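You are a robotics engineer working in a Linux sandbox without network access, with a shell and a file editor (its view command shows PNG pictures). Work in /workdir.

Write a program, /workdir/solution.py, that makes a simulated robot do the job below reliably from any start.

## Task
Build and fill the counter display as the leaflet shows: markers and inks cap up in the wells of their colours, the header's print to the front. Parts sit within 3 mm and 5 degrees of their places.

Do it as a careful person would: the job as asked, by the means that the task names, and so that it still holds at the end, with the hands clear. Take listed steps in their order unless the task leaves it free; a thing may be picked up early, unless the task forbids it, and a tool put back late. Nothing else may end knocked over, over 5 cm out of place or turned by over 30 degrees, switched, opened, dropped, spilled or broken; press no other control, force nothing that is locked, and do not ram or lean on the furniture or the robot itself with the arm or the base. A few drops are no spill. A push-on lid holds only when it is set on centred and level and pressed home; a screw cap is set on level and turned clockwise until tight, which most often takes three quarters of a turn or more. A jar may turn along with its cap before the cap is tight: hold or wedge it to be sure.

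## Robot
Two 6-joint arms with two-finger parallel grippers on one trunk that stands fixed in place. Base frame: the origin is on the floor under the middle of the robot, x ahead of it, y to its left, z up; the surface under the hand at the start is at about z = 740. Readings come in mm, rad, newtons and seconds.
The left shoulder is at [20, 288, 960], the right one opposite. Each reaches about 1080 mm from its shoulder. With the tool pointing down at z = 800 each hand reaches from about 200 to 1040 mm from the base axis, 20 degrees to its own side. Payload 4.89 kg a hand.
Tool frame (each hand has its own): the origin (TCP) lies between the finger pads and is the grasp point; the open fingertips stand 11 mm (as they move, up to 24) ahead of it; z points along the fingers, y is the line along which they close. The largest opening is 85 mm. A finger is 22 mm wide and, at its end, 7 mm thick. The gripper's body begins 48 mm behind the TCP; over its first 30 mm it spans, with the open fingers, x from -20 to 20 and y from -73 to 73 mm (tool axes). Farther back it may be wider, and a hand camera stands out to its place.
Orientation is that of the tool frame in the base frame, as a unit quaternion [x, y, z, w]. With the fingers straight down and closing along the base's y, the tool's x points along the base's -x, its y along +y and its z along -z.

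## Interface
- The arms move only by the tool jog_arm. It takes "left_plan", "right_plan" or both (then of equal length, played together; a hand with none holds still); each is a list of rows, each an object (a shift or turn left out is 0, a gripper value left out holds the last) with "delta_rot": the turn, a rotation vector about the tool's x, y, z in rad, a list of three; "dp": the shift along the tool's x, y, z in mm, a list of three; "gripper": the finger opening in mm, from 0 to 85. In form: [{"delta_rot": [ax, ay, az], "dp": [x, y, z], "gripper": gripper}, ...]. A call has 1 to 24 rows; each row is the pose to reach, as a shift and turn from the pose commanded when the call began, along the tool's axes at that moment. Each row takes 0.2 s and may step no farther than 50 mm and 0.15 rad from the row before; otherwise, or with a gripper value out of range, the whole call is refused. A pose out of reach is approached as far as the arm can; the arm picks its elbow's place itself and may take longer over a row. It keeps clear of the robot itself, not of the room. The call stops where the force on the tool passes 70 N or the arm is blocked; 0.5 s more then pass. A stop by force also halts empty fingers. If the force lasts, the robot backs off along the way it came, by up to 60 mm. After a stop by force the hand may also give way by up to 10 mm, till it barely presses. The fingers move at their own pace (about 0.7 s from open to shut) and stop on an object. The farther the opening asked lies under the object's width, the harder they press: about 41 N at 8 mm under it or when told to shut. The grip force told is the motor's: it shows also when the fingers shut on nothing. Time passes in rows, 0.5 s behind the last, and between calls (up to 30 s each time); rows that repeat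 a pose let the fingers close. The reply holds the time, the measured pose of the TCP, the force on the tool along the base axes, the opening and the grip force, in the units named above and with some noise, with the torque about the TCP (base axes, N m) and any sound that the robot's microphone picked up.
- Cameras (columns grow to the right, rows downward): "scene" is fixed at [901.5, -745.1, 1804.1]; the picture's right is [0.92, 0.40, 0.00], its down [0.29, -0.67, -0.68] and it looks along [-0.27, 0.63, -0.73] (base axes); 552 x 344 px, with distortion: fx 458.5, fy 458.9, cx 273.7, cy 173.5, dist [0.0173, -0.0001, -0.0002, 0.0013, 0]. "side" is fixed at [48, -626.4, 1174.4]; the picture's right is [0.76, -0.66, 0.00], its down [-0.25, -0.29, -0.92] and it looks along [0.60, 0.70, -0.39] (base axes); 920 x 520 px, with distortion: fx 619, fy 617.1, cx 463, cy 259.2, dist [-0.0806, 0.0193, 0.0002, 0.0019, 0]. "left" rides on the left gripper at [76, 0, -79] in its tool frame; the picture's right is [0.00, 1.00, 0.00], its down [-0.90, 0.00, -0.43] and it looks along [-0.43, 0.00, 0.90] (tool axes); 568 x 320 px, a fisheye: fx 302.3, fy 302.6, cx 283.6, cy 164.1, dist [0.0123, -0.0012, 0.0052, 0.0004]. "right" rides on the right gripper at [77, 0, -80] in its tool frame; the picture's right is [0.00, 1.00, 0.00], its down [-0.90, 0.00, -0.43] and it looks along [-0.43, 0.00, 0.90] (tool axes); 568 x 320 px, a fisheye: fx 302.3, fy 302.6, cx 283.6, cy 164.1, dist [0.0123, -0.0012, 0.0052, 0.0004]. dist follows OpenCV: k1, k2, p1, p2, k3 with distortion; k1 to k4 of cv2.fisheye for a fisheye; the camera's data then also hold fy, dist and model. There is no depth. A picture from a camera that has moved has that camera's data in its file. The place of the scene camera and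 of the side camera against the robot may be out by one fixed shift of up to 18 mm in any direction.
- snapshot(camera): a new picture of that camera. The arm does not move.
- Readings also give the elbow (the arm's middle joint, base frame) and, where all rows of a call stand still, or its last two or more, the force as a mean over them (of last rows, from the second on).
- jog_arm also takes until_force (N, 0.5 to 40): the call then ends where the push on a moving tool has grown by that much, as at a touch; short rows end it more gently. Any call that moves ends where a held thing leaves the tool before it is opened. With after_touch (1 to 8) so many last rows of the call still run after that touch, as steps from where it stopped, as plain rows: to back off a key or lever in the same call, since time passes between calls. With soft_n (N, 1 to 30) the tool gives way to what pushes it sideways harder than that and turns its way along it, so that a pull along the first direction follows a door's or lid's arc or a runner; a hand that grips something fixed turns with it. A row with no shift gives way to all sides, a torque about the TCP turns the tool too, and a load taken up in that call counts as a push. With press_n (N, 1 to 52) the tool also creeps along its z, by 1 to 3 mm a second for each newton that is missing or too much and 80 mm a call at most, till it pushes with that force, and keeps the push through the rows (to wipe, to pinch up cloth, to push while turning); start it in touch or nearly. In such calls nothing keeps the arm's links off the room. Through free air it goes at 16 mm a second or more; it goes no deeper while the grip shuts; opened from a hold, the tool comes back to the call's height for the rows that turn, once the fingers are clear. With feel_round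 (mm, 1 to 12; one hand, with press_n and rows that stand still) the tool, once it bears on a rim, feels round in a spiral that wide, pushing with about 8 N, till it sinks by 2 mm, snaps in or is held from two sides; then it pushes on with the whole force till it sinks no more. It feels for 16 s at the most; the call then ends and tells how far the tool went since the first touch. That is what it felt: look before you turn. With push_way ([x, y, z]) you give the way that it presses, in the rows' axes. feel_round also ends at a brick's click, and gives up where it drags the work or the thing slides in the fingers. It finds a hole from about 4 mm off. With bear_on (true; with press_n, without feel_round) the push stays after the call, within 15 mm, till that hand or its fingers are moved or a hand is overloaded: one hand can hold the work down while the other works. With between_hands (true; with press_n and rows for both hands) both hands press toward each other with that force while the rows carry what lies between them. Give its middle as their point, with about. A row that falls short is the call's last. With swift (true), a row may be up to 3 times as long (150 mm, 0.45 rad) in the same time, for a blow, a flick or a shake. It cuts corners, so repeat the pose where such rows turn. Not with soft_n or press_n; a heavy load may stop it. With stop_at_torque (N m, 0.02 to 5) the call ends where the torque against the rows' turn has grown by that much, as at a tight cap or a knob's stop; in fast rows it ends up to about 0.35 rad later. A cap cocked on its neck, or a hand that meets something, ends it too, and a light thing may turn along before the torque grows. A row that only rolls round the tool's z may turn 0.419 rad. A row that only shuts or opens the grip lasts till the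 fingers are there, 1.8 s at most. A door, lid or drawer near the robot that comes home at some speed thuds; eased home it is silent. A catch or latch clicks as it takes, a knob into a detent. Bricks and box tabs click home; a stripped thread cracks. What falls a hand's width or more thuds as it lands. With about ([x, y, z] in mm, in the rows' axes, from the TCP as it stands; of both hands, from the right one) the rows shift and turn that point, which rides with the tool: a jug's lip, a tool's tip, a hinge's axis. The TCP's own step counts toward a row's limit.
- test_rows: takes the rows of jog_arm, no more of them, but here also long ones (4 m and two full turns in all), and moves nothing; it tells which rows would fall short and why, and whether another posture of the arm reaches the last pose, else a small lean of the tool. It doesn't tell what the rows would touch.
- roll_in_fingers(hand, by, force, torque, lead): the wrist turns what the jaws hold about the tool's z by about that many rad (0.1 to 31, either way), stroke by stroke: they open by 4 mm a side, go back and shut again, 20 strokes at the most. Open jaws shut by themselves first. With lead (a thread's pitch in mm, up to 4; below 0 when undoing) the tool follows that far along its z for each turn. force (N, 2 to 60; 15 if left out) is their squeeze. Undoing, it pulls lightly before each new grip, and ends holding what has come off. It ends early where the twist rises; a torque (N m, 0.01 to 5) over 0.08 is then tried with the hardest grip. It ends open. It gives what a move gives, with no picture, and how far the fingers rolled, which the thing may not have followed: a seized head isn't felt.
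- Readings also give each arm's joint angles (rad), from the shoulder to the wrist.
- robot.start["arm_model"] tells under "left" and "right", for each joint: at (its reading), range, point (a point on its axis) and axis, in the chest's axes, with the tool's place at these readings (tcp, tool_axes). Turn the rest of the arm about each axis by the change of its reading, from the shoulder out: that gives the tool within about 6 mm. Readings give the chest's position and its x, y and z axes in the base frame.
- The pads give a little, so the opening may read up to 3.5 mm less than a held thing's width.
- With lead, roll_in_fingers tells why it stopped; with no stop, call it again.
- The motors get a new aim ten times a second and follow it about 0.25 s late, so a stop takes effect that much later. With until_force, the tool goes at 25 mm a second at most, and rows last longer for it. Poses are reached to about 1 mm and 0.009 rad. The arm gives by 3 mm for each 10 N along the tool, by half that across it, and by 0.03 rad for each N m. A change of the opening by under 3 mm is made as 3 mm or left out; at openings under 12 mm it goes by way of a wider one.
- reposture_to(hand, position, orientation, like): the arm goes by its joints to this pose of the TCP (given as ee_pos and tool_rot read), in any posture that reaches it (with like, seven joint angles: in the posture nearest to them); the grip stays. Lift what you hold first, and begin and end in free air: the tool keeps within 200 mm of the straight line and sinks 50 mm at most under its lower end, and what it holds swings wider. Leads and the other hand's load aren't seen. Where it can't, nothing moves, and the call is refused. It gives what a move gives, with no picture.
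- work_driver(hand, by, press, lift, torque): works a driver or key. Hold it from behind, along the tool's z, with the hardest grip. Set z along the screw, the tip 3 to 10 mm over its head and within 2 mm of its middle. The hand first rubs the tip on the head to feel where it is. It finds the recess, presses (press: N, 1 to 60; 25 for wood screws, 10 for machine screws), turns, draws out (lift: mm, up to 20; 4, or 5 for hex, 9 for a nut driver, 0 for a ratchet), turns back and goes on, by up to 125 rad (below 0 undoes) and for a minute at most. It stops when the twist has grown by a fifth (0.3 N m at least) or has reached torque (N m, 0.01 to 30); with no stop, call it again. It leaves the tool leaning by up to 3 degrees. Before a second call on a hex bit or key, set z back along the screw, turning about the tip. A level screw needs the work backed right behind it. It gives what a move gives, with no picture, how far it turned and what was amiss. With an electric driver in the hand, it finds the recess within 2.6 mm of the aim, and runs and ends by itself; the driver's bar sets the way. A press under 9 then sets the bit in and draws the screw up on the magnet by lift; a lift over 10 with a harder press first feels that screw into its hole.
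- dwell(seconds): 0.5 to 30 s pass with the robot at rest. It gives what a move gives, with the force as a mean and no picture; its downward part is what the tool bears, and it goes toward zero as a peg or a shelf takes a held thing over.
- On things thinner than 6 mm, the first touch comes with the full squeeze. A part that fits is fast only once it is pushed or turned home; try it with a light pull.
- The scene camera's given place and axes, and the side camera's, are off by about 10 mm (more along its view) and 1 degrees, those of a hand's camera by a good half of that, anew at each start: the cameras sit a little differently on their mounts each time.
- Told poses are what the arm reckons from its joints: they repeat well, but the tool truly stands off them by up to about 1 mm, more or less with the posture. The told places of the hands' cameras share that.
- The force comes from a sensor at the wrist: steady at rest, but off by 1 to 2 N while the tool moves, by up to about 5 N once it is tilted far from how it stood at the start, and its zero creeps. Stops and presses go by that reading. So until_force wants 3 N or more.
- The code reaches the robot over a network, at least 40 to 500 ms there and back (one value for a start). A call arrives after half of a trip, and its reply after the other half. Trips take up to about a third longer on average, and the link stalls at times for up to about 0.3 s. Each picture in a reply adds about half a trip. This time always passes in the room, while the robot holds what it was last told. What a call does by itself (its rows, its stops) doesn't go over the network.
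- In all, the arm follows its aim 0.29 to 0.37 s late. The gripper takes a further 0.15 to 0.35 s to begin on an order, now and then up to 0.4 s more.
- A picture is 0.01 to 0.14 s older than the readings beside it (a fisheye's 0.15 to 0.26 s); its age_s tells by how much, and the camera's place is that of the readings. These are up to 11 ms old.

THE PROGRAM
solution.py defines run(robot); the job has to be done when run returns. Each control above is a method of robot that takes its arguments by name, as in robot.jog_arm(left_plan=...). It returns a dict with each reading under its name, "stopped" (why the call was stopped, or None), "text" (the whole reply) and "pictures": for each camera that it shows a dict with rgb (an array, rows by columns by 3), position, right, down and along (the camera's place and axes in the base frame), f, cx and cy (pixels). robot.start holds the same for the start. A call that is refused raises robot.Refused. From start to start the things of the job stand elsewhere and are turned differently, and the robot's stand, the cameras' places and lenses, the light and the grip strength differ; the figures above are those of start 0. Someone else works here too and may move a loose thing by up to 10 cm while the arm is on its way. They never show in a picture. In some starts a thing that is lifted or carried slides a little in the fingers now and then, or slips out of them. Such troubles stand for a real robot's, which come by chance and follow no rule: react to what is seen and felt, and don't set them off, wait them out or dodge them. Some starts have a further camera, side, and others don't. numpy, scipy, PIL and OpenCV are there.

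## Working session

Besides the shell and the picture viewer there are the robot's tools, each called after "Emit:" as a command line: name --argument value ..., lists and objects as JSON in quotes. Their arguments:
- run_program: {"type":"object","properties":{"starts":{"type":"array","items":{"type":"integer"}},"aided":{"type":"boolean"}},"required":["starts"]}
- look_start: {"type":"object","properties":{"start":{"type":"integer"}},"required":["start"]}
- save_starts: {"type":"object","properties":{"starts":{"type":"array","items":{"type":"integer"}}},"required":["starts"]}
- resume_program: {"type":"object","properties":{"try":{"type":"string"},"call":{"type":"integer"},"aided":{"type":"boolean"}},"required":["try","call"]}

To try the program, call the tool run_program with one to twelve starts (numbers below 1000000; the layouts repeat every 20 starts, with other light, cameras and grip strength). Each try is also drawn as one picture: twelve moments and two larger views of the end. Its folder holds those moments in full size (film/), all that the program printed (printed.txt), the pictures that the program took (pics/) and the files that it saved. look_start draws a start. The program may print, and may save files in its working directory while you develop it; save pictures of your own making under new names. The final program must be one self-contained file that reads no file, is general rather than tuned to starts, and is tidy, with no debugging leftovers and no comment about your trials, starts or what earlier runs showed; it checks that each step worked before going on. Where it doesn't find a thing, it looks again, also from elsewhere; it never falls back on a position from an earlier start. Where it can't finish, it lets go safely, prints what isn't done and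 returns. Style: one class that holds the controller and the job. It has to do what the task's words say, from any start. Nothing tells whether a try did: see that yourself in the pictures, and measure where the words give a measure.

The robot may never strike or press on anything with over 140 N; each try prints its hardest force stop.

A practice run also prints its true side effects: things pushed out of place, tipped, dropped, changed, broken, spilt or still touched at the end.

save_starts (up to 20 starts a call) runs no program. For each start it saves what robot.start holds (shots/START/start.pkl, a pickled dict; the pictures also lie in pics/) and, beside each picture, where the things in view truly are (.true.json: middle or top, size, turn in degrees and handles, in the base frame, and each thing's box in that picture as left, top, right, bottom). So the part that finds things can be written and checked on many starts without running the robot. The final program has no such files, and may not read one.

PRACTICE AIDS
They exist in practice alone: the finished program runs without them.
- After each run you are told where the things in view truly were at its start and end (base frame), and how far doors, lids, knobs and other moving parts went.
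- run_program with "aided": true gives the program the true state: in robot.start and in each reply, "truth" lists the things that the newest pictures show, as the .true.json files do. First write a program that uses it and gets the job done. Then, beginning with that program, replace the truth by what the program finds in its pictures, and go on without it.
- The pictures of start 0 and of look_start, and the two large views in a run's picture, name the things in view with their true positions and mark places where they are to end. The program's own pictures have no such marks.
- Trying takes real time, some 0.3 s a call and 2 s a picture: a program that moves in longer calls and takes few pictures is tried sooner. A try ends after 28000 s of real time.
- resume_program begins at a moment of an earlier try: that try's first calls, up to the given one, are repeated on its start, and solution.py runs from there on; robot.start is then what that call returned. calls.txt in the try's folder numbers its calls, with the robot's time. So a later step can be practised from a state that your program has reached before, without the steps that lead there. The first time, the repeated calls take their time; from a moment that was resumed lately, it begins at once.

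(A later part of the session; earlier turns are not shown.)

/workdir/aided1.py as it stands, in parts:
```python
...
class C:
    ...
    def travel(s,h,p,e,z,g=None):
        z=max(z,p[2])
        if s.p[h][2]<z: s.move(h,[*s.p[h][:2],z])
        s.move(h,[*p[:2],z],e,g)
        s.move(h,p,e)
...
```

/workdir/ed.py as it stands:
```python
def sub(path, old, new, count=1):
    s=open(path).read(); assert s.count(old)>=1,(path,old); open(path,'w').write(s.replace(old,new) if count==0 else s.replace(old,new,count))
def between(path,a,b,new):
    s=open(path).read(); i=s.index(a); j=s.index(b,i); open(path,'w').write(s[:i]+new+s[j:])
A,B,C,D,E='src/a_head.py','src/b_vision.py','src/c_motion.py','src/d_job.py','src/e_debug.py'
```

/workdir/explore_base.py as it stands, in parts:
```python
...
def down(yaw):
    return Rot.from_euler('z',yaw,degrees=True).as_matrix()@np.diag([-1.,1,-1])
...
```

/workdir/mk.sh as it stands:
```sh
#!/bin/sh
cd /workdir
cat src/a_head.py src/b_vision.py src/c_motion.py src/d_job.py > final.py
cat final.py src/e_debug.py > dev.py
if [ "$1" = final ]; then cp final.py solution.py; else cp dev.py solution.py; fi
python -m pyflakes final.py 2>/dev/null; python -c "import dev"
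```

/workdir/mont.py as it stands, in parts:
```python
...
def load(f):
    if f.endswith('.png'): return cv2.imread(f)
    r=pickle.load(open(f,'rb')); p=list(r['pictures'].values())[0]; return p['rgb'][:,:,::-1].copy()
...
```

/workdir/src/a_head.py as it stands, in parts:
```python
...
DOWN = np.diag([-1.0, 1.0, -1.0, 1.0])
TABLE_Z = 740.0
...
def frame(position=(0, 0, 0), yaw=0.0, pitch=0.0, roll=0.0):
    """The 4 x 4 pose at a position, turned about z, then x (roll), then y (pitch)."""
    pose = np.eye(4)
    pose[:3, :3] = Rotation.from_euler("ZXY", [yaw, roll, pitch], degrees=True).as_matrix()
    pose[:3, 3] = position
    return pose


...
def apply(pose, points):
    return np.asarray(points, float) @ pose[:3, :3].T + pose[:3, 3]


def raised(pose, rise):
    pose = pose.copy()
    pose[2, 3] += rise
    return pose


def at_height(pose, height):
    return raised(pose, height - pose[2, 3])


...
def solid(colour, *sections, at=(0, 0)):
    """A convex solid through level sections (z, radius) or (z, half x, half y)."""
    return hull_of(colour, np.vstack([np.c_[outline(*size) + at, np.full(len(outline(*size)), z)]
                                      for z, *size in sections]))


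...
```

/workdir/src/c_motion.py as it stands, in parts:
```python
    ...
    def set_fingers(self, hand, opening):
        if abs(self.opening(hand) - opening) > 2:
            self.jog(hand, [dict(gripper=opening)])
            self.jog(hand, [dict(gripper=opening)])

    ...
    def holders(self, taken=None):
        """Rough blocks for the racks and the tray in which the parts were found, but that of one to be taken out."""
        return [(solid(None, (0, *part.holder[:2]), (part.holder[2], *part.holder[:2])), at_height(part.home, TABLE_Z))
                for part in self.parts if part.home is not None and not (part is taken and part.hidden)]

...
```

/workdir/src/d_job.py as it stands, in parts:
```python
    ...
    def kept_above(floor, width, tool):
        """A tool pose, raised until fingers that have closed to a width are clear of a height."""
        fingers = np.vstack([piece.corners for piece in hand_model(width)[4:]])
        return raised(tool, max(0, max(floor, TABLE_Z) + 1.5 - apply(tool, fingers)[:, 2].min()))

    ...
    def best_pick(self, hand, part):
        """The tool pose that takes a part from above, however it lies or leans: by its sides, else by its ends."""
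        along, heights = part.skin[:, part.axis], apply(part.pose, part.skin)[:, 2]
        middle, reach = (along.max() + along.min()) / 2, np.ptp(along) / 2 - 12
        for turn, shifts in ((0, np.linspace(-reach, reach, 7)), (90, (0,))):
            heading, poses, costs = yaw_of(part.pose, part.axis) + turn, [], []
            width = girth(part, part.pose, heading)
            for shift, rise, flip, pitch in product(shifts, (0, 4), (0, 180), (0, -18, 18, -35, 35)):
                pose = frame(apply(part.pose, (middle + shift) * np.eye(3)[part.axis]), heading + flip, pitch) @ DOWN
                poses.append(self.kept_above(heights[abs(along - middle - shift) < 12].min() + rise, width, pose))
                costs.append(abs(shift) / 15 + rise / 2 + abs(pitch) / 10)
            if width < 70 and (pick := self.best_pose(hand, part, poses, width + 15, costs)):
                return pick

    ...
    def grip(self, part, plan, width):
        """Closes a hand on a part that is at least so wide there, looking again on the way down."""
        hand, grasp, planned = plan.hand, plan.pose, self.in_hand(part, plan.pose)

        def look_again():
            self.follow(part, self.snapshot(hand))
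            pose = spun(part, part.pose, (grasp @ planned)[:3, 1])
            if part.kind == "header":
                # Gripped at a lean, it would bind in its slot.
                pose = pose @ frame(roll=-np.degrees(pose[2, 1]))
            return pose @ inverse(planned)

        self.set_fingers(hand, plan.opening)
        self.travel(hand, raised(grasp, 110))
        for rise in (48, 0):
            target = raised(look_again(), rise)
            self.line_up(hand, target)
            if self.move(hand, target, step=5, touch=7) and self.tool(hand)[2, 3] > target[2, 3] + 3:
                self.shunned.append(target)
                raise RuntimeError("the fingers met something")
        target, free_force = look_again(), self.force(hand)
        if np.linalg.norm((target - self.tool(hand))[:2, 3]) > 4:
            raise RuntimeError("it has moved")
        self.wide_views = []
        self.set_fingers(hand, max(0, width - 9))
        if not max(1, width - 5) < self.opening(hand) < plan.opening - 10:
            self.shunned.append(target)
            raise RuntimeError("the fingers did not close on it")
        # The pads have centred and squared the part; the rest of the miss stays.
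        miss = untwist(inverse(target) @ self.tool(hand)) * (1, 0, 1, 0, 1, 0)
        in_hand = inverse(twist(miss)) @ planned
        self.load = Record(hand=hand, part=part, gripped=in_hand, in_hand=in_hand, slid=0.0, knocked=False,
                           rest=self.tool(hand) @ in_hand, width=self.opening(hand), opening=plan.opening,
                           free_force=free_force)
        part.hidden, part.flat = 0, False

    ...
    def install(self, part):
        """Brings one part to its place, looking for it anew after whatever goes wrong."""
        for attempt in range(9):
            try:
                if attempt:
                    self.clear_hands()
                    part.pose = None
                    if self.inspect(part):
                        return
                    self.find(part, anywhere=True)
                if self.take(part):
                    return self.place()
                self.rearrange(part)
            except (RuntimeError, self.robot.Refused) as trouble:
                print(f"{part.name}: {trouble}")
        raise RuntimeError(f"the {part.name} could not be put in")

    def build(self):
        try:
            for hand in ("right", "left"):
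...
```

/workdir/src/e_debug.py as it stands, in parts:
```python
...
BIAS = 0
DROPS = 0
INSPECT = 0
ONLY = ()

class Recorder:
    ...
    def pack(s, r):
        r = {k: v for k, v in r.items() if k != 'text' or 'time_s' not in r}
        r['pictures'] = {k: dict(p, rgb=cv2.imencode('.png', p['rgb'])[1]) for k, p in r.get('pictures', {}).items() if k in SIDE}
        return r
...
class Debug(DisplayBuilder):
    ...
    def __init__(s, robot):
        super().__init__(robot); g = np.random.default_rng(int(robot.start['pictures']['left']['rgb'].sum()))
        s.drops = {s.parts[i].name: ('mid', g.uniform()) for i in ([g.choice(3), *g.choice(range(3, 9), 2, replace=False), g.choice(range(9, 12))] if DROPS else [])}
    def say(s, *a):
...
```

View /workdir/runs/024_start1029/film.png

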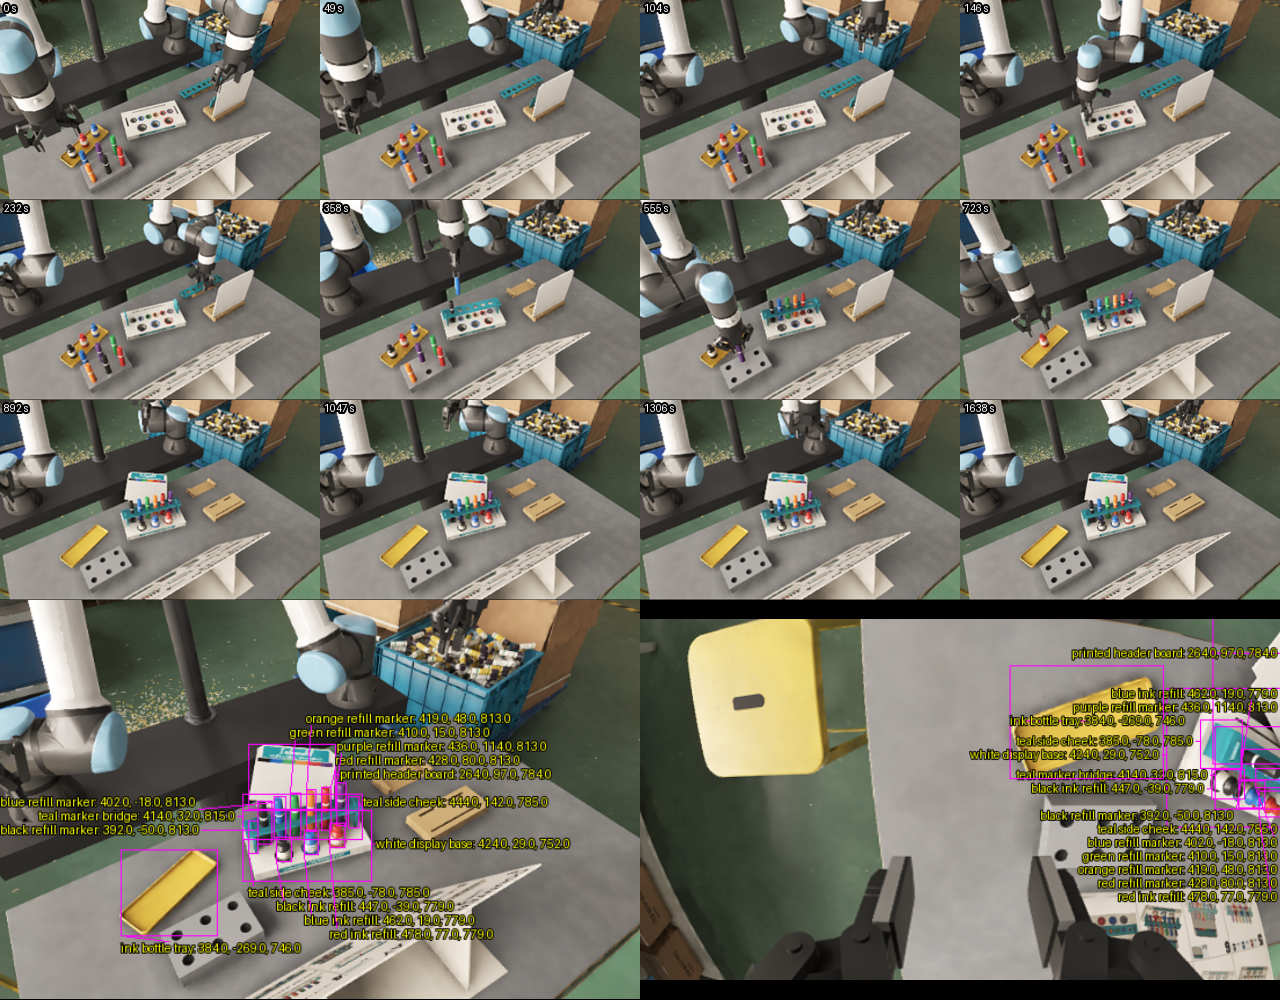

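```bash
cd /workdir && ls -la runs/*/log.pkl 2>/dev/null | awk '{print $5,$9}' | tr '\n' ' '; echo; ls runs/*/cases.pkl | wc -l; sed -n 494,503p runs/024_start1029/calls.txt | cut -c1-250; du -sh runs
```

```text
8219954 runs/005_start0/log.pkl 23813596 runs/006_start0/log.pkl 21168064 runs/007_start1/log.pkl 21366655 runs/007_start17/log.pkl 22492929 runs/007_start2/log.pkl 21424383 runs/007_start3/log.pkl 23340605 runs/007_start4/log.pkl 22069767 runs/007_start9/log.pkl 10696072 runs/009_start16/log.pkl 10579494 runs/009_start17/log.pkl 9097516 runs/009_start5/log.pkl 10170615 runs/009_start9/log.pkl 13807081 runs/010_start17/log.pkl 36294604 runs/010_start9/log.pkl 30736622 runs/011_start26/log.pkl 30325982 runs/011_start31/log.pkl 36627875 runs/011_start33/log.pkl 30980684 runs/011_start38/log.pkl 34933946 runs/011_start9/log.pkl 36471532 runs/013_start17/log.pkl 36600309 runs/013_start31/log.pkl 33998026 runs/013_start33/log.pkl 33687148 runs/013_start38/log.pkl 31114191 runs/013_start42/log.pkl 38285199 runs/013_start44/log.pkl 38324181 runs/014_start100/log.pkl 36422412 runs/014_start103/log.pkl 36085423 runs/014_start105/log.pkl 35889021 runs/014_start107/log.pkl 37145783 runs/014_start112/log.pkl 38316687 runs/014_start114/log.pkl 40187856 runs/014_start115/log.pkl 38101956 runs/014_start17/log.pkl 38790069 runs/014_start42/log.pkl 12575594 runs/015_start119/log.pkl 17839151 runs/016_start116/log.pkl 15298811 runs/016_start129/log.pkl 15017507 runs/016_start131/log.pkl 11567099 runs/016_start138/log.pkl 17451622 runs/017_start116/log.pkl 10968842 runs/017_start119/log.pkl 17127817 runs/017_start122/log.pkl 13289263 runs/017_start131/log.pkl 14973629 runs/017_start133/log.pkl 7529736 runs/017_start138/log.pkl 39056246 runs/018_start1007/log.pkl 36984783 runs/018_start1009/log.pkl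 38430493 runs/018_start1010/log.pkl 11015298 runs/019_start1000/log.pkl 11416581 runs/019_start1001/log.pkl 10909623 runs/019_start1002/log.pkl 12673895 runs/019_start1003/log.pkl 11178056 runs/019_start1006/log.pkl 9984883 runs/019_start1008/log.pkl 10478342 runs/019_start1012/log.pkl 13595471 runs/019_start1013/log.pkl 10166634 runs/019_start1014/log.pkl 10700805 runs/019_start1015/log.pkl 10114463 runs/019_start1016/log.pkl 10552145 runs/019_start1017/log.pkl 7669526 runs/022_start1004/log.pkl 10893432 runs/022_start1012/log.pkl 9556622 runs/022_start1013/log.pkl 8595520 runs/022_start1014/log.pkl 10718149 runs/022_start1015/log.pkl 10783428 runs/022_start1016/log.pkl 9208861 runs/022_start1017/log.pkl 9182757 runs/022_start1018/log.pkl 38332021 runs/024_start1019/log.pkl 37804126 runs/024_start1020/log.pkl 38544255 runs/024_start1021/log.pkl 35513205 runs/024_start1022/log.pkl 39200515 runs/024_start1023/log.pkl 40596578 runs/024_start1024/log.pkl 35878285 runs/024_start1025/log.pkl 35747612 runs/024_start1027/log.pkl 39941012 runs/024_start1028/log.pkl 
20
494 795.9 s jog_arm
495 796.8 s jog_arm
496 799.6 s jog_arm
497 799.7 s snapshot
498 799.9 s test_rows
499 802.0 s jog_arm
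500 805.5 s jog_arm
501 806.9 s jog_arm
502 807.9 s jog_arm
503 808.0 s test_rows
2.0G	runs
```

```bash
cd /workdir && grep -A32 "INSTALL black ink" runs/024_start1019/trace.txt | cut -c1-160; echo; grep -A40 "INSTALL header" runs/024_start1019/trace.txt | grep -v "   base" | cut -c1-160; echo;  grep -A30 "INSTALL bridge" runs/024_start1028/trace.txt | cut -c1-160; grep -h "search header" runs/0{18,19,23,24}*/trace.txt | awk '{printf "%s/%s ", $6,$7}'
```

```text
[375 630s] INSTALL black ink
[385 630s]   grasp right [ 339. -428.  796.  -76.  -15.   -0.] 46 part [ 339. -428.  744.] [-0.  0.  1.] flat True
[390 641s]    follow black ink 1 0.66 65 err [ 0.8 -0.4  0.1] tilt 0.0/0
[394 649s]    follow black ink 1 0.72 110 err [0.9 0.2 0.2] tilt 0.0/0
[397 654s] CLEAR
[408 671s]    search black ink 20 0.76 81 err [1.5 1.  0.1] tilt 0.0/0
[420 671s]   grasp right [ 339. -428.  796.  -80.  -15.    0.] 46 part [ 339. -428.  744.] [-0.  0.  1.] flat True
[424 681s]    follow black ink 1 0.68 40 err [1.  0.2 0.1] tilt 0.0/0
[430 697s]    follow black ink 1 0.75 115 err [0.7 0.1 0.1] tilt 0.0/0
[435 704s]    follow black ink 1 0.72 149 err [0.8 0.1 0. ] tilt 0.1/0
[437 707s]   push [0.  0.2 0. ]
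[439 710s]    measure_grip black ink 1 0.76 145 err [ 0.6  0.  -0.5] tilt 0.2/0
[439 710s]    measure_grip black ink 11 0.77 146 err [ 0.6 -0.1 -0.6] tilt 0.2/0
[439 710s]    slide 0.2 [13.4 -0.2 50.8] y -0.2
[444 721s]    base right 0.99 306 [378.3 -45.8 739.8] 52.3
[444 721s]    measure_grip black ink 1 0.74 141 err [1.3 2.  0.8] tilt 0.2/1
[444 721s]    measure_grip black ink 11 0.74 141 err [1.3 2.  0.8] tilt 0.2/1
[444 721s]    slide -0.6 [12.6 -2.  50.2] y -2.01
[448 732s]    base right 0.99 550 [379.3 -45.9 739.9] 52.3
[448 732s]    measure_grip black ink 1 0.59 101 err [2.6 2.1 0.2] tilt 0.3/1
[448 732s]    measure_grip black ink 11 0.59 101 err [2.6 2.1 0.1] tilt 0.3/1
[448 732s]    slide -0.4 [12.9 -2.2 50.3] y -2.21
[450 737s]   touch [ 0.5 -0.6  6.9] [-1.5, 0.1, 1.1] 
[455 742s]    base right 0.99 530 [379.  -45.8 740. ] 52.3
[455 742s]    base right 0.99 564 [379.  -46.  739.8] 52.4
[455 742s]    confirm black ink 1 0.78 173 err [1.1 2.1 0.5] tilt 0.5/0
[455 742s]    confirm black ink NONE 0.13 34 True err [1.  2.3 9. ] tilt 0.0/0
[455 742s] DONE black ink 1 [ 0.1 -0.   0.5] [-0.285 -0.342]
[455 742s] INSTALL blue ink
[457 742s]   grasp right [ 367. -311.  796.  -20.  -15.   -0.] 46 part [ 367. -311.  744.] [ 0. -0.  1.] flat True
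[461 752s]    follow blue ink 1 0.87 89 err [0.8 1.  0.1] tilt 0.0/0
[464 758s]    follow blue ink 1 0.85 133 err [ 1.1  0.4 -0.1] tilt 0.0/0
[466 761s]    follow blue ink 1 0.83 176 err [ 1.3  0.2 -0.1] tilt 0.1/0

[535 863s] INSTALL header
[541 872s]   grasp left [515. 251. 926.  89.   0.   0.] 34 part [515. 251. 744.] [0. 0. 1.] flat True
[545 879s]    follow header 1 0.96 115 err [-3.7  0.9 -0.4] tilt 0.2/1
[548 885s]    follow header 1 1.0 167 err [-3.4  0.9 -0.4] tilt 0.2/1
[550 889s]    follow header 1 1.0 125 err [-3.2  0.9 -0.4] tilt 0.3/1
[552 892s]   push [ 2.7  0.1 -0.7]
[555 896s]    measure_grip header NONE 0.0 0 True err [-0.4  0.4 -0.6] tilt 0.2/0
[555 896s]    slide 0.0 [  0.3   0.  182.4] y -0.0
[567 915s]    measure_grip header 1 0.98 214 err [-1.3 -0.2  0.8] tilt 0.1/0
[567 915s]    measure_grip header 11 0.98 214 err [-1.3 -0.2  0.8] tilt 0.1/0
[567 915s]    slide -0.8 [ -0.   -0.3 181.6] y -0.36
[575 930s]    measure_grip header 1 0.88 372 err [-0.8 -0.3  0.5] tilt 0.4/0
[575 930s]    measure_grip header 11 0.89 376 err [-0.8 -0.3  0.3] tilt 0.4/0
[575 930s]    slide -1.5 [  0.4  -0.3 181. ] y -0.27
[578 936s]   touch [-0.  -0.3 24.9] [-0.2, -0.4, 1.2] 
[581 938s]    measure_grip header 3 0.89 388 err [-0.5 -0.6  0.8] tilt 0.4/0
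[581 938s]    measure_grip header 11 0.88 390 err [-0.6 -0.5  0.7] tilt 0.3/0
[581 938s]    slide -1.6 [  0.1  -0.2 180.8] y -0.21
[586 947s]   touch [1.3 0.  7.3] [-0.6, -0.5, 0.7] 
[592 952s]    confirm header 7 0.82 536 err [-1.9  0.6  0.6] tilt 1.0/1
[593 952s] DONE header 2 [ 0.  -0.2  0.6] [0.171 0.969]
[593 952s] CLEAR

[134 198s] INSTALL bridge
[136 198s]   grasp left [480. 303. 768.  90.  -0.   0.] 64 part [480. 303. 756.] [ 0. -0.  1.] flat True
[140 207s]    follow bridge 1 0.88 417 err [-0.6 -2.7 -0.8] tilt 0.0/0
[144 213s]    follow bridge 1 0.86 416 err [-0.9 -2.8 -1.5] tilt 0.0/0
[146 216s]    follow bridge 1 0.81 344 err [-1.  -2.8 -2.1] tilt 0.0/0
[148 219s]   push [-0.4 -0.1  1.6]
[150 222s]    measure_grip bridge 1 0.72 276 err [-1.1 -2.6 -2.1] tilt 0.4/0
[150 222s]    measure_grip bridge 11 0.72 276 err [-1.1 -2.6 -2.1] tilt 0.4/0
[150 222s]    slide 0.1 [-0.6  0.7 12.3] y 0.68
[155 231s]    base left 0.97 140 [515.   20.1 740. ] 86.4
[155 231s]    measure_grip bridge NONE 0.39 149 True err [-0.2  3.  -1.6] tilt 0.4/0
[155 231s]    measure_grip bridge NONE 0.4 150 True err [-0.2  3.  -1.5] tilt 0.4/0
[155 231s]    slide 0.1 [-0.6  0.7 12.3] y 0.68
[158 236s]    base left 0.85 226 [515.3  19.8 738.7] 86.4
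[158 236s]    measure_grip bridge NONE 0.41 155 True err [ 0.5  3.1 -2.1] tilt 0.4/0
[158 236s]    measure_grip bridge NONE 0.4 153 True err [ 0.5  3.1 -2. ] tilt 0.4/0
[158 236s]    slide 0.1 [-0.6  0.7 12.3] y 0.68
[163 243s]   touch [ 0.1  0.4 11.2] [0.0, -0.1, 1.5] 
[170 249s]    base left 0.86 231 [515.3  19.8 738.6] 86.3
[170 249s]    base right 0.97 209 [515.6  19.7 740. ] 85.8
[170 249s]    measure_grip bridge 3 0.47 263 err [-0.   2.9 -2. ] tilt 2.6/3
[170 249s]    measure_grip bridge 11 0.46 262 err [-0.   2.9 -2. ] tilt 2.6/3
[170 249s]    slide 0.2 [-0.3  0.4 12.4] y 0.42
[172 254s]   touch [ 0.4 -0.2 11. ] [-0.2, 0.1, 2.1] 
[173 263s]   feel [ 1.   3.4 -6.2] 8 [-0.1, -0.3, 1.6] : it sank and bears again, or is held from two sides; the comm
[179 267s]    base left 0.73 324 [515.7  19.9 738.5] 85.9
[179 267s]    base left 0.69 354 [515.5  19.8 739.3] 85.9
[179 267s]    base right 0.92 202 [515.5  19.6 739.9] 85.7
[179 267s]    confirm bridge 1 0.53 599 err [ 0.6 -0.3 -2.6] tilt 0.4/0
[179 267s]    confirm bridge NONE 0.21 235 True err [-0.3 -0.4  7.5] tilt 0.0/0
[179 267s] DONE bridge 2 [ 0.2 -0.9 -1.1] [ 0.342 -0.057]
0.88/514 0.71/621 0.71/505 0.92/493 0.84/259 0.61/308 0.89/560 0.79/726 0.91/439 0.84/488 0.66/147 0.5/114 0.67/148 0.71/157 0.87/755 0.85/743 0.77/432 0.89/529 0.7/510 0.8/502 0.91/480 0.85/263 0.79/723 0.82/486 0.78/674 0.83/508 0.87/556 0.74/544 0.76/621 0.84/756 0.84/681 0.74/385 0.78/655 0.85/548 0.72/524 0.77/613 0.84/754 0.69/382 0.93/525 0.86/618 0.79/400 0.83/262 0.77/420 0.86/520 0.7/640 0.76/389 0.76/442 0.82/675 0.44/214 0.43/205 0.75/655 
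```

```bash
cd /workdir && python - <<'E'
import pickle,numpy as np
np.set_printoptions(suppress=True,precision=2,linewidth=160)
L=pickle.load(open('runs/024_start1019/log.pkl','rb'))
for i in list(range(376,399))+list(range(420,436)):
    n,kw,r=L[i]
    if n=='jog_arm':
        p=kw.get('right_plan') or kw.get('left_plan')
        print(i,len(p),np.array(p[-1].get('dp',[0])),np.array(p[-1].get('delta_rot',[0])),r['right_ee_pos'],r['right_joint angles'],r['time_s'],r['stopped'])
    elif n=='test_rows': print(i,r['text'][:150].replace('\n',' '))
E
```

```text
376 right hand would fall short: row 4 (row 4: the arm would meet the robot's body; short by 87.0 mm and 0.0 rad; another posture of the arm reaches the l
377 right hand would fall short: row 4 (row 4: the arm would meet the robot's body; short by 85.0 mm and 0.0 rad; another posture of the arm reaches the l
378 right hand would fall short: row 4 (row 4: the arm would meet the robot's body; short by 41.0 mm and 0.0 rad; no clear posture reaches the last pose f
379 right hand would fall short: row 4 (row 4: the arm would meet the robot's body; short by 84.0 mm and 0.0 rad; another posture of the arm reaches the l
380 right hand would fall short: row 4 (row 4: the arm would meet the robot's body; short by 31.0 mm and 0.0 rad; no clear posture reaches the last pose f
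381 right hand would fall short: row 4 (row 4: the arm would meet the robot's body; short by 81.0 mm and 0.0 rad; another posture of the arm reaches the l
382 right hand would fall short: row 5 (row 5: the arm would meet the robot's body; short by 15.0 mm and 0.0 rad; no clear posture reaches the last pose f
383 every row is in reach
384 every row is in reach
385 1 [0] [0] [422.2, 26.8, 917.2] [0.654, 0.304, 0.0, 1.819, 2.115, 1.573, 0.007] 634.4 None
386 1 [0] [0] [422.2, 26.8, 917.3] [0.654, 0.304, 0.0, 1.819, 2.115, 1.573, 0.005] 635.5 None
387 2 [  0.1   -0.03 -15.  ] [-0.  0. -0.] [422.6, 27.1, 932.4] [0.654, 0.286, 0.0, 1.798, 2.077, 1.573, 0.007] 636.8 None
388 18 [ 341.76 -311.85    3.06] [ 0.25 -0.17  1.96] [339.9, -427.9, 933.4] [-0.319, -0.534, 0.0, 2.562, 2.173, 1.794, 0.99] 641.3 None
390 2 [-0.87 -2.35  0.24] [0. 0. 0.] [337.6, -429.8, 933.5] [-0.326, -0.545, 0.0, 2.566, 2.168, 1.796, 0.981] 642.9 None
391 2 [ 0.37  0.34 -0.1 ] [-0.  0.  0.] [338.1, -429.7, 933.6] [-0.337, -0.545, 0.0, 2.562, 2.159, 1.784, 0.972] 644.1 None
392 19 [22.88  0.08 86.5 ] [-0.   -0.01  0.  ] [338.0, -429.6, 844.7] [-0.333, -0.269, 0.0, 2.735, 2.611, 1.787, 0.986] 648.8 None
394 2 [ 0.79  0.12 -0.21] [ 0.   -0.   -0.01] [338.4, -428.6, 844.6] [-0.321, -0.262, 0.0, 2.731, 2.613, 1.796, 0.986] 650.3 None
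395 2 [-0.06 -0.5   0.02] [-0.  0.  0.] [337.5, -428.7, 844.6] [-0.323, -0.265, 0.0, 2.733, 2.611, 1.796, 0.984] 651.6 None
396 11 [12.6   0.53 46.76] [-0.  0.  0.] [337.7, -428.7, 804.8] [-0.332, -0.052, 0.0, 2.789, 2.883, 1.787, 0.977] 654.2 None
397 17 [ -60.3     0.9  -227.34] [-0. -0.  0.] [337.4, -428.6, 1040.1] [-0.332, -0.654, 0.0, 2.321, 1.815, 1.787, 0.979] 658.5 None
398 right hand would fall short: row 2, 3, 4 (row 2: the arm would meet the robot's body; short by 8.0 mm and 0.087 rad; no clear posture reaches the last
420 1 [0] [0] [300.8, -402.8, 1083.7] [-0.531, -0.623, 0.0, 2.107, 1.307, 1.56, 0.082] 676.8 None
421 1 [0] [0] [300.9, -402.8, 1083.7] [-0.531, -0.623, 0.0, 2.107, 1.307, 1.56, 0.082] 677.9 None
422 10 [-44.53   1.1   -7.99] [ 0.03 -0.42  0.79] [338.7, -427.5, 1084.1] [-0.316, -0.641, 0.0, 2.201, 1.688, 1.798, 1.065] 680.8 None
424 2 [-1.14 -0.97  0.3 ] [ 0. -0.  0.] [337.6, -429.3, 1084.2] [-0.325, -0.646, 0.0, 2.203, 1.688, 1.796, 1.056] 682.3 None
425 2 [ 0.39  0.43 -0.1 ] [ 0. -0.  0.] [337.6, -429.1, 1084.2] [-0.316, -0.641, 0.0, 2.201, 1.686, 1.806, 1.065] 683.6 None
426 21 [25.86  0.38 94.54] [-0.  0.  0.] [338.0, -428.5, 986.2] [-0.312, -0.597, 0.0, 2.436, 1.962, 1.808, 1.077] 688.6 None
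427 21 [25.29  0.04 94.71] [-0.    0.   -0.01] [337.9, -428.6, 888.3] [-0.314, -0.417, 0.0, 2.644, 2.353, 1.806, 1.066] 693.7 None
428 10 [11.34  0.03 42.75] [0. 0. 0.] [337.5, -428.4, 844.0] [-0.321, -0.255, 0.0, 2.721, 2.587, 1.799, 1.061] 696.6 None
430 2 [-0.51  0.09  0.13] [-0. -0.  0.] [337.5, -428.4, 844.1] [-0.318, -0.255, 0.0, 2.723, 2.594, 1.801, 1.07] 698.1 None
431 2 [-0.51  0.09  0.14] [-0. -0. -0.] [337.9, -429.9, 844.1] [-0.323, -0.255, 0.0, 2.723, 2.595, 1.801, 1.063] 699.4 None
432 2 [ 0.99 -0.05 -0.26] [-0. -0. -0.] [337.6, -428.6, 844.1] [-0.319, -0.257, 0.0, 2.724, 2.595, 1.799, 1.058] 700.6 None
433 11 [12.13 -0.08 46.41] [ 0.   -0.    0.01] [337.9, -428.8, 796.3] [-0.319, 0.003, 0.0, 2.782, 2.911, 1.801, 1.068] 703.7 None
435 1 [0] [0] [337.9, -428.7, 796.4] [-0.319, 0.003, 0.0, 2.782, 2.909, 1.801, 1.068] 706.1 None
```

```bash
cd /workdir && cp -r src src_bak_024 && python - <<'E'
from ed import *
sub(C,'''        return [(solid(None, (0, *part.holder[:2]), (part.holder[2], *part.holder[:2])), at_height(part.home, TABLE_Z))
                for part in self.parts if part.home is not None and not (part is taken and part.hidden)]''',
'''        return [(solid(None, *((z, *part.holder[:2]) for z in (-40, part.holder[2]))), at_height(part.home, TABLE_Z))
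                for part in self.parts if part.home is not None and not (part is taken and part.hidden)]''')
sub(D,'''            for shift, rise, flip, pitch in product(shifts, (0, 4), (0, 180), (0, -18, 18, -35, 35)):
                pose = frame(apply(part.pose, (middle + shift) * np.eye(3)[part.axis]), heading + flip, pitch) @ DOWN
                poses.append(self.kept_above(heights[abs(along - middle - shift) < 12].min() + rise, width, pose))
''','''            for shift, share, flip, pitch in product(shifts, (0, 0.15, 0.3), (0, 180), (0, -18, 18, -35, 35)):
                pose = frame(apply(part.pose, (middle + shift) * np.eye(3)[part.axis]), heading + flip, pitch) @ DOWN
                section = heights[abs(along - middle - shift) < 12]
                rise = share * np.ptp(section)
                poses.append(self.kept_above(section.min() + rise, width, pose))
''')
sub(D,'''        self.set_fingers(hand, plan.opening)
        self.travel(hand, raised(grasp, 110))''','''        self.shunned.append(grasp)
        self.set_fingers(hand, plan.opening)
        self.travel(hand, raised(grasp, 110))''')
sub(D,'''                self.shunned.append(target)
                raise RuntimeError("the fingers met''','''                raise RuntimeError("the fingers met''')
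sub(D,'''            self.shunned.append(target)
            raise RuntimeError("the fingers did not close on it")
''','''            raise RuntimeError("the fingers did not close on it")
        self.shunned.pop()
''')
sub(D,'''        """Closes a hand on a part that is at least so wide there, looking again on the way down."""''',
'''        """Closes a hand on a part that is at least so wide there, looking again on the way down.

        A grip that fails stays among the shunned ones.
        """''')
sub(D,'''        for attempt in range(9):
            try:
                if attempt:''','''        unseen = 0
        for attempt in range(12):
            try:
                if attempt:''')
sub(D,'''                print(f"{part.name}: {trouble}")
''','''                print(f"{part.name}: {trouble}")
                unseen += part.pose is None
                if unseen == 2:
                    break
''')
sub(E,'''        s.drops = {s.parts[i].name: ('mid', g.uniform()) for i in ([g.choice(3), *g.choice(range(3, 9), 2, replace=False), g.choice(range(9, 12))] if DROPS else [])}''',
'''        s.drops = {s.parts[i].name: ('mid', g.uniform()) for i in (DROPS if isinstance(DROPS, tuple) else [g.choice(3), *g.choice(range(3, 9), 2, replace=False), g.choice(range(9, 12))] if DROPS else [])}''')
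sub(E,"DROPS = 0","DROPS = (0, 1)")
sub(E,"ONLY = ()","ONLY = ('cheek',)")
sub(E,"""        r['pictures'] = {k: dict(p, rgb=cv2.imencode('.png', p['rgb'])[1])""","""        r['pictures'] = {k: dict(p, rgb=cv2.imencode('.png', p['rgb'], [cv2.IMWRITE_PNG_COMPRESSION, 6])[1])""")
E
./mk.sh && timeout 570 python casetest.py cheek
```

```text
016 119 first cheek: ok L v2  24s
016 131 second cheek: ok L v2  25s
016 133 second cheek: ok L v2  32s
016 138 first cheek: BAD L v2 err [ 4.  2. -1.] tilt 94/90 at [326.0, -20.0, 743.0] 27s
017 119 first cheek: ok NOPLAN v2  22s
017 122 second cheek: ok L v2  32s
017 133 second cheek: BAD L v2 err [ 3. -1. -4.] tilt 109/112 at [614.0, -129.0, 790.0] 21s
017 138 first cheek: ok L v2  25s
023 1004 first cheek: ok L v2  31s
023 1013 second cheek: ok L v2  19s
023 1014 second cheek: BAD NOPLAN v2 err [-3. -1.  1.] tilt 90/90 at [602.0, 282.0, 787.0] 21s
```

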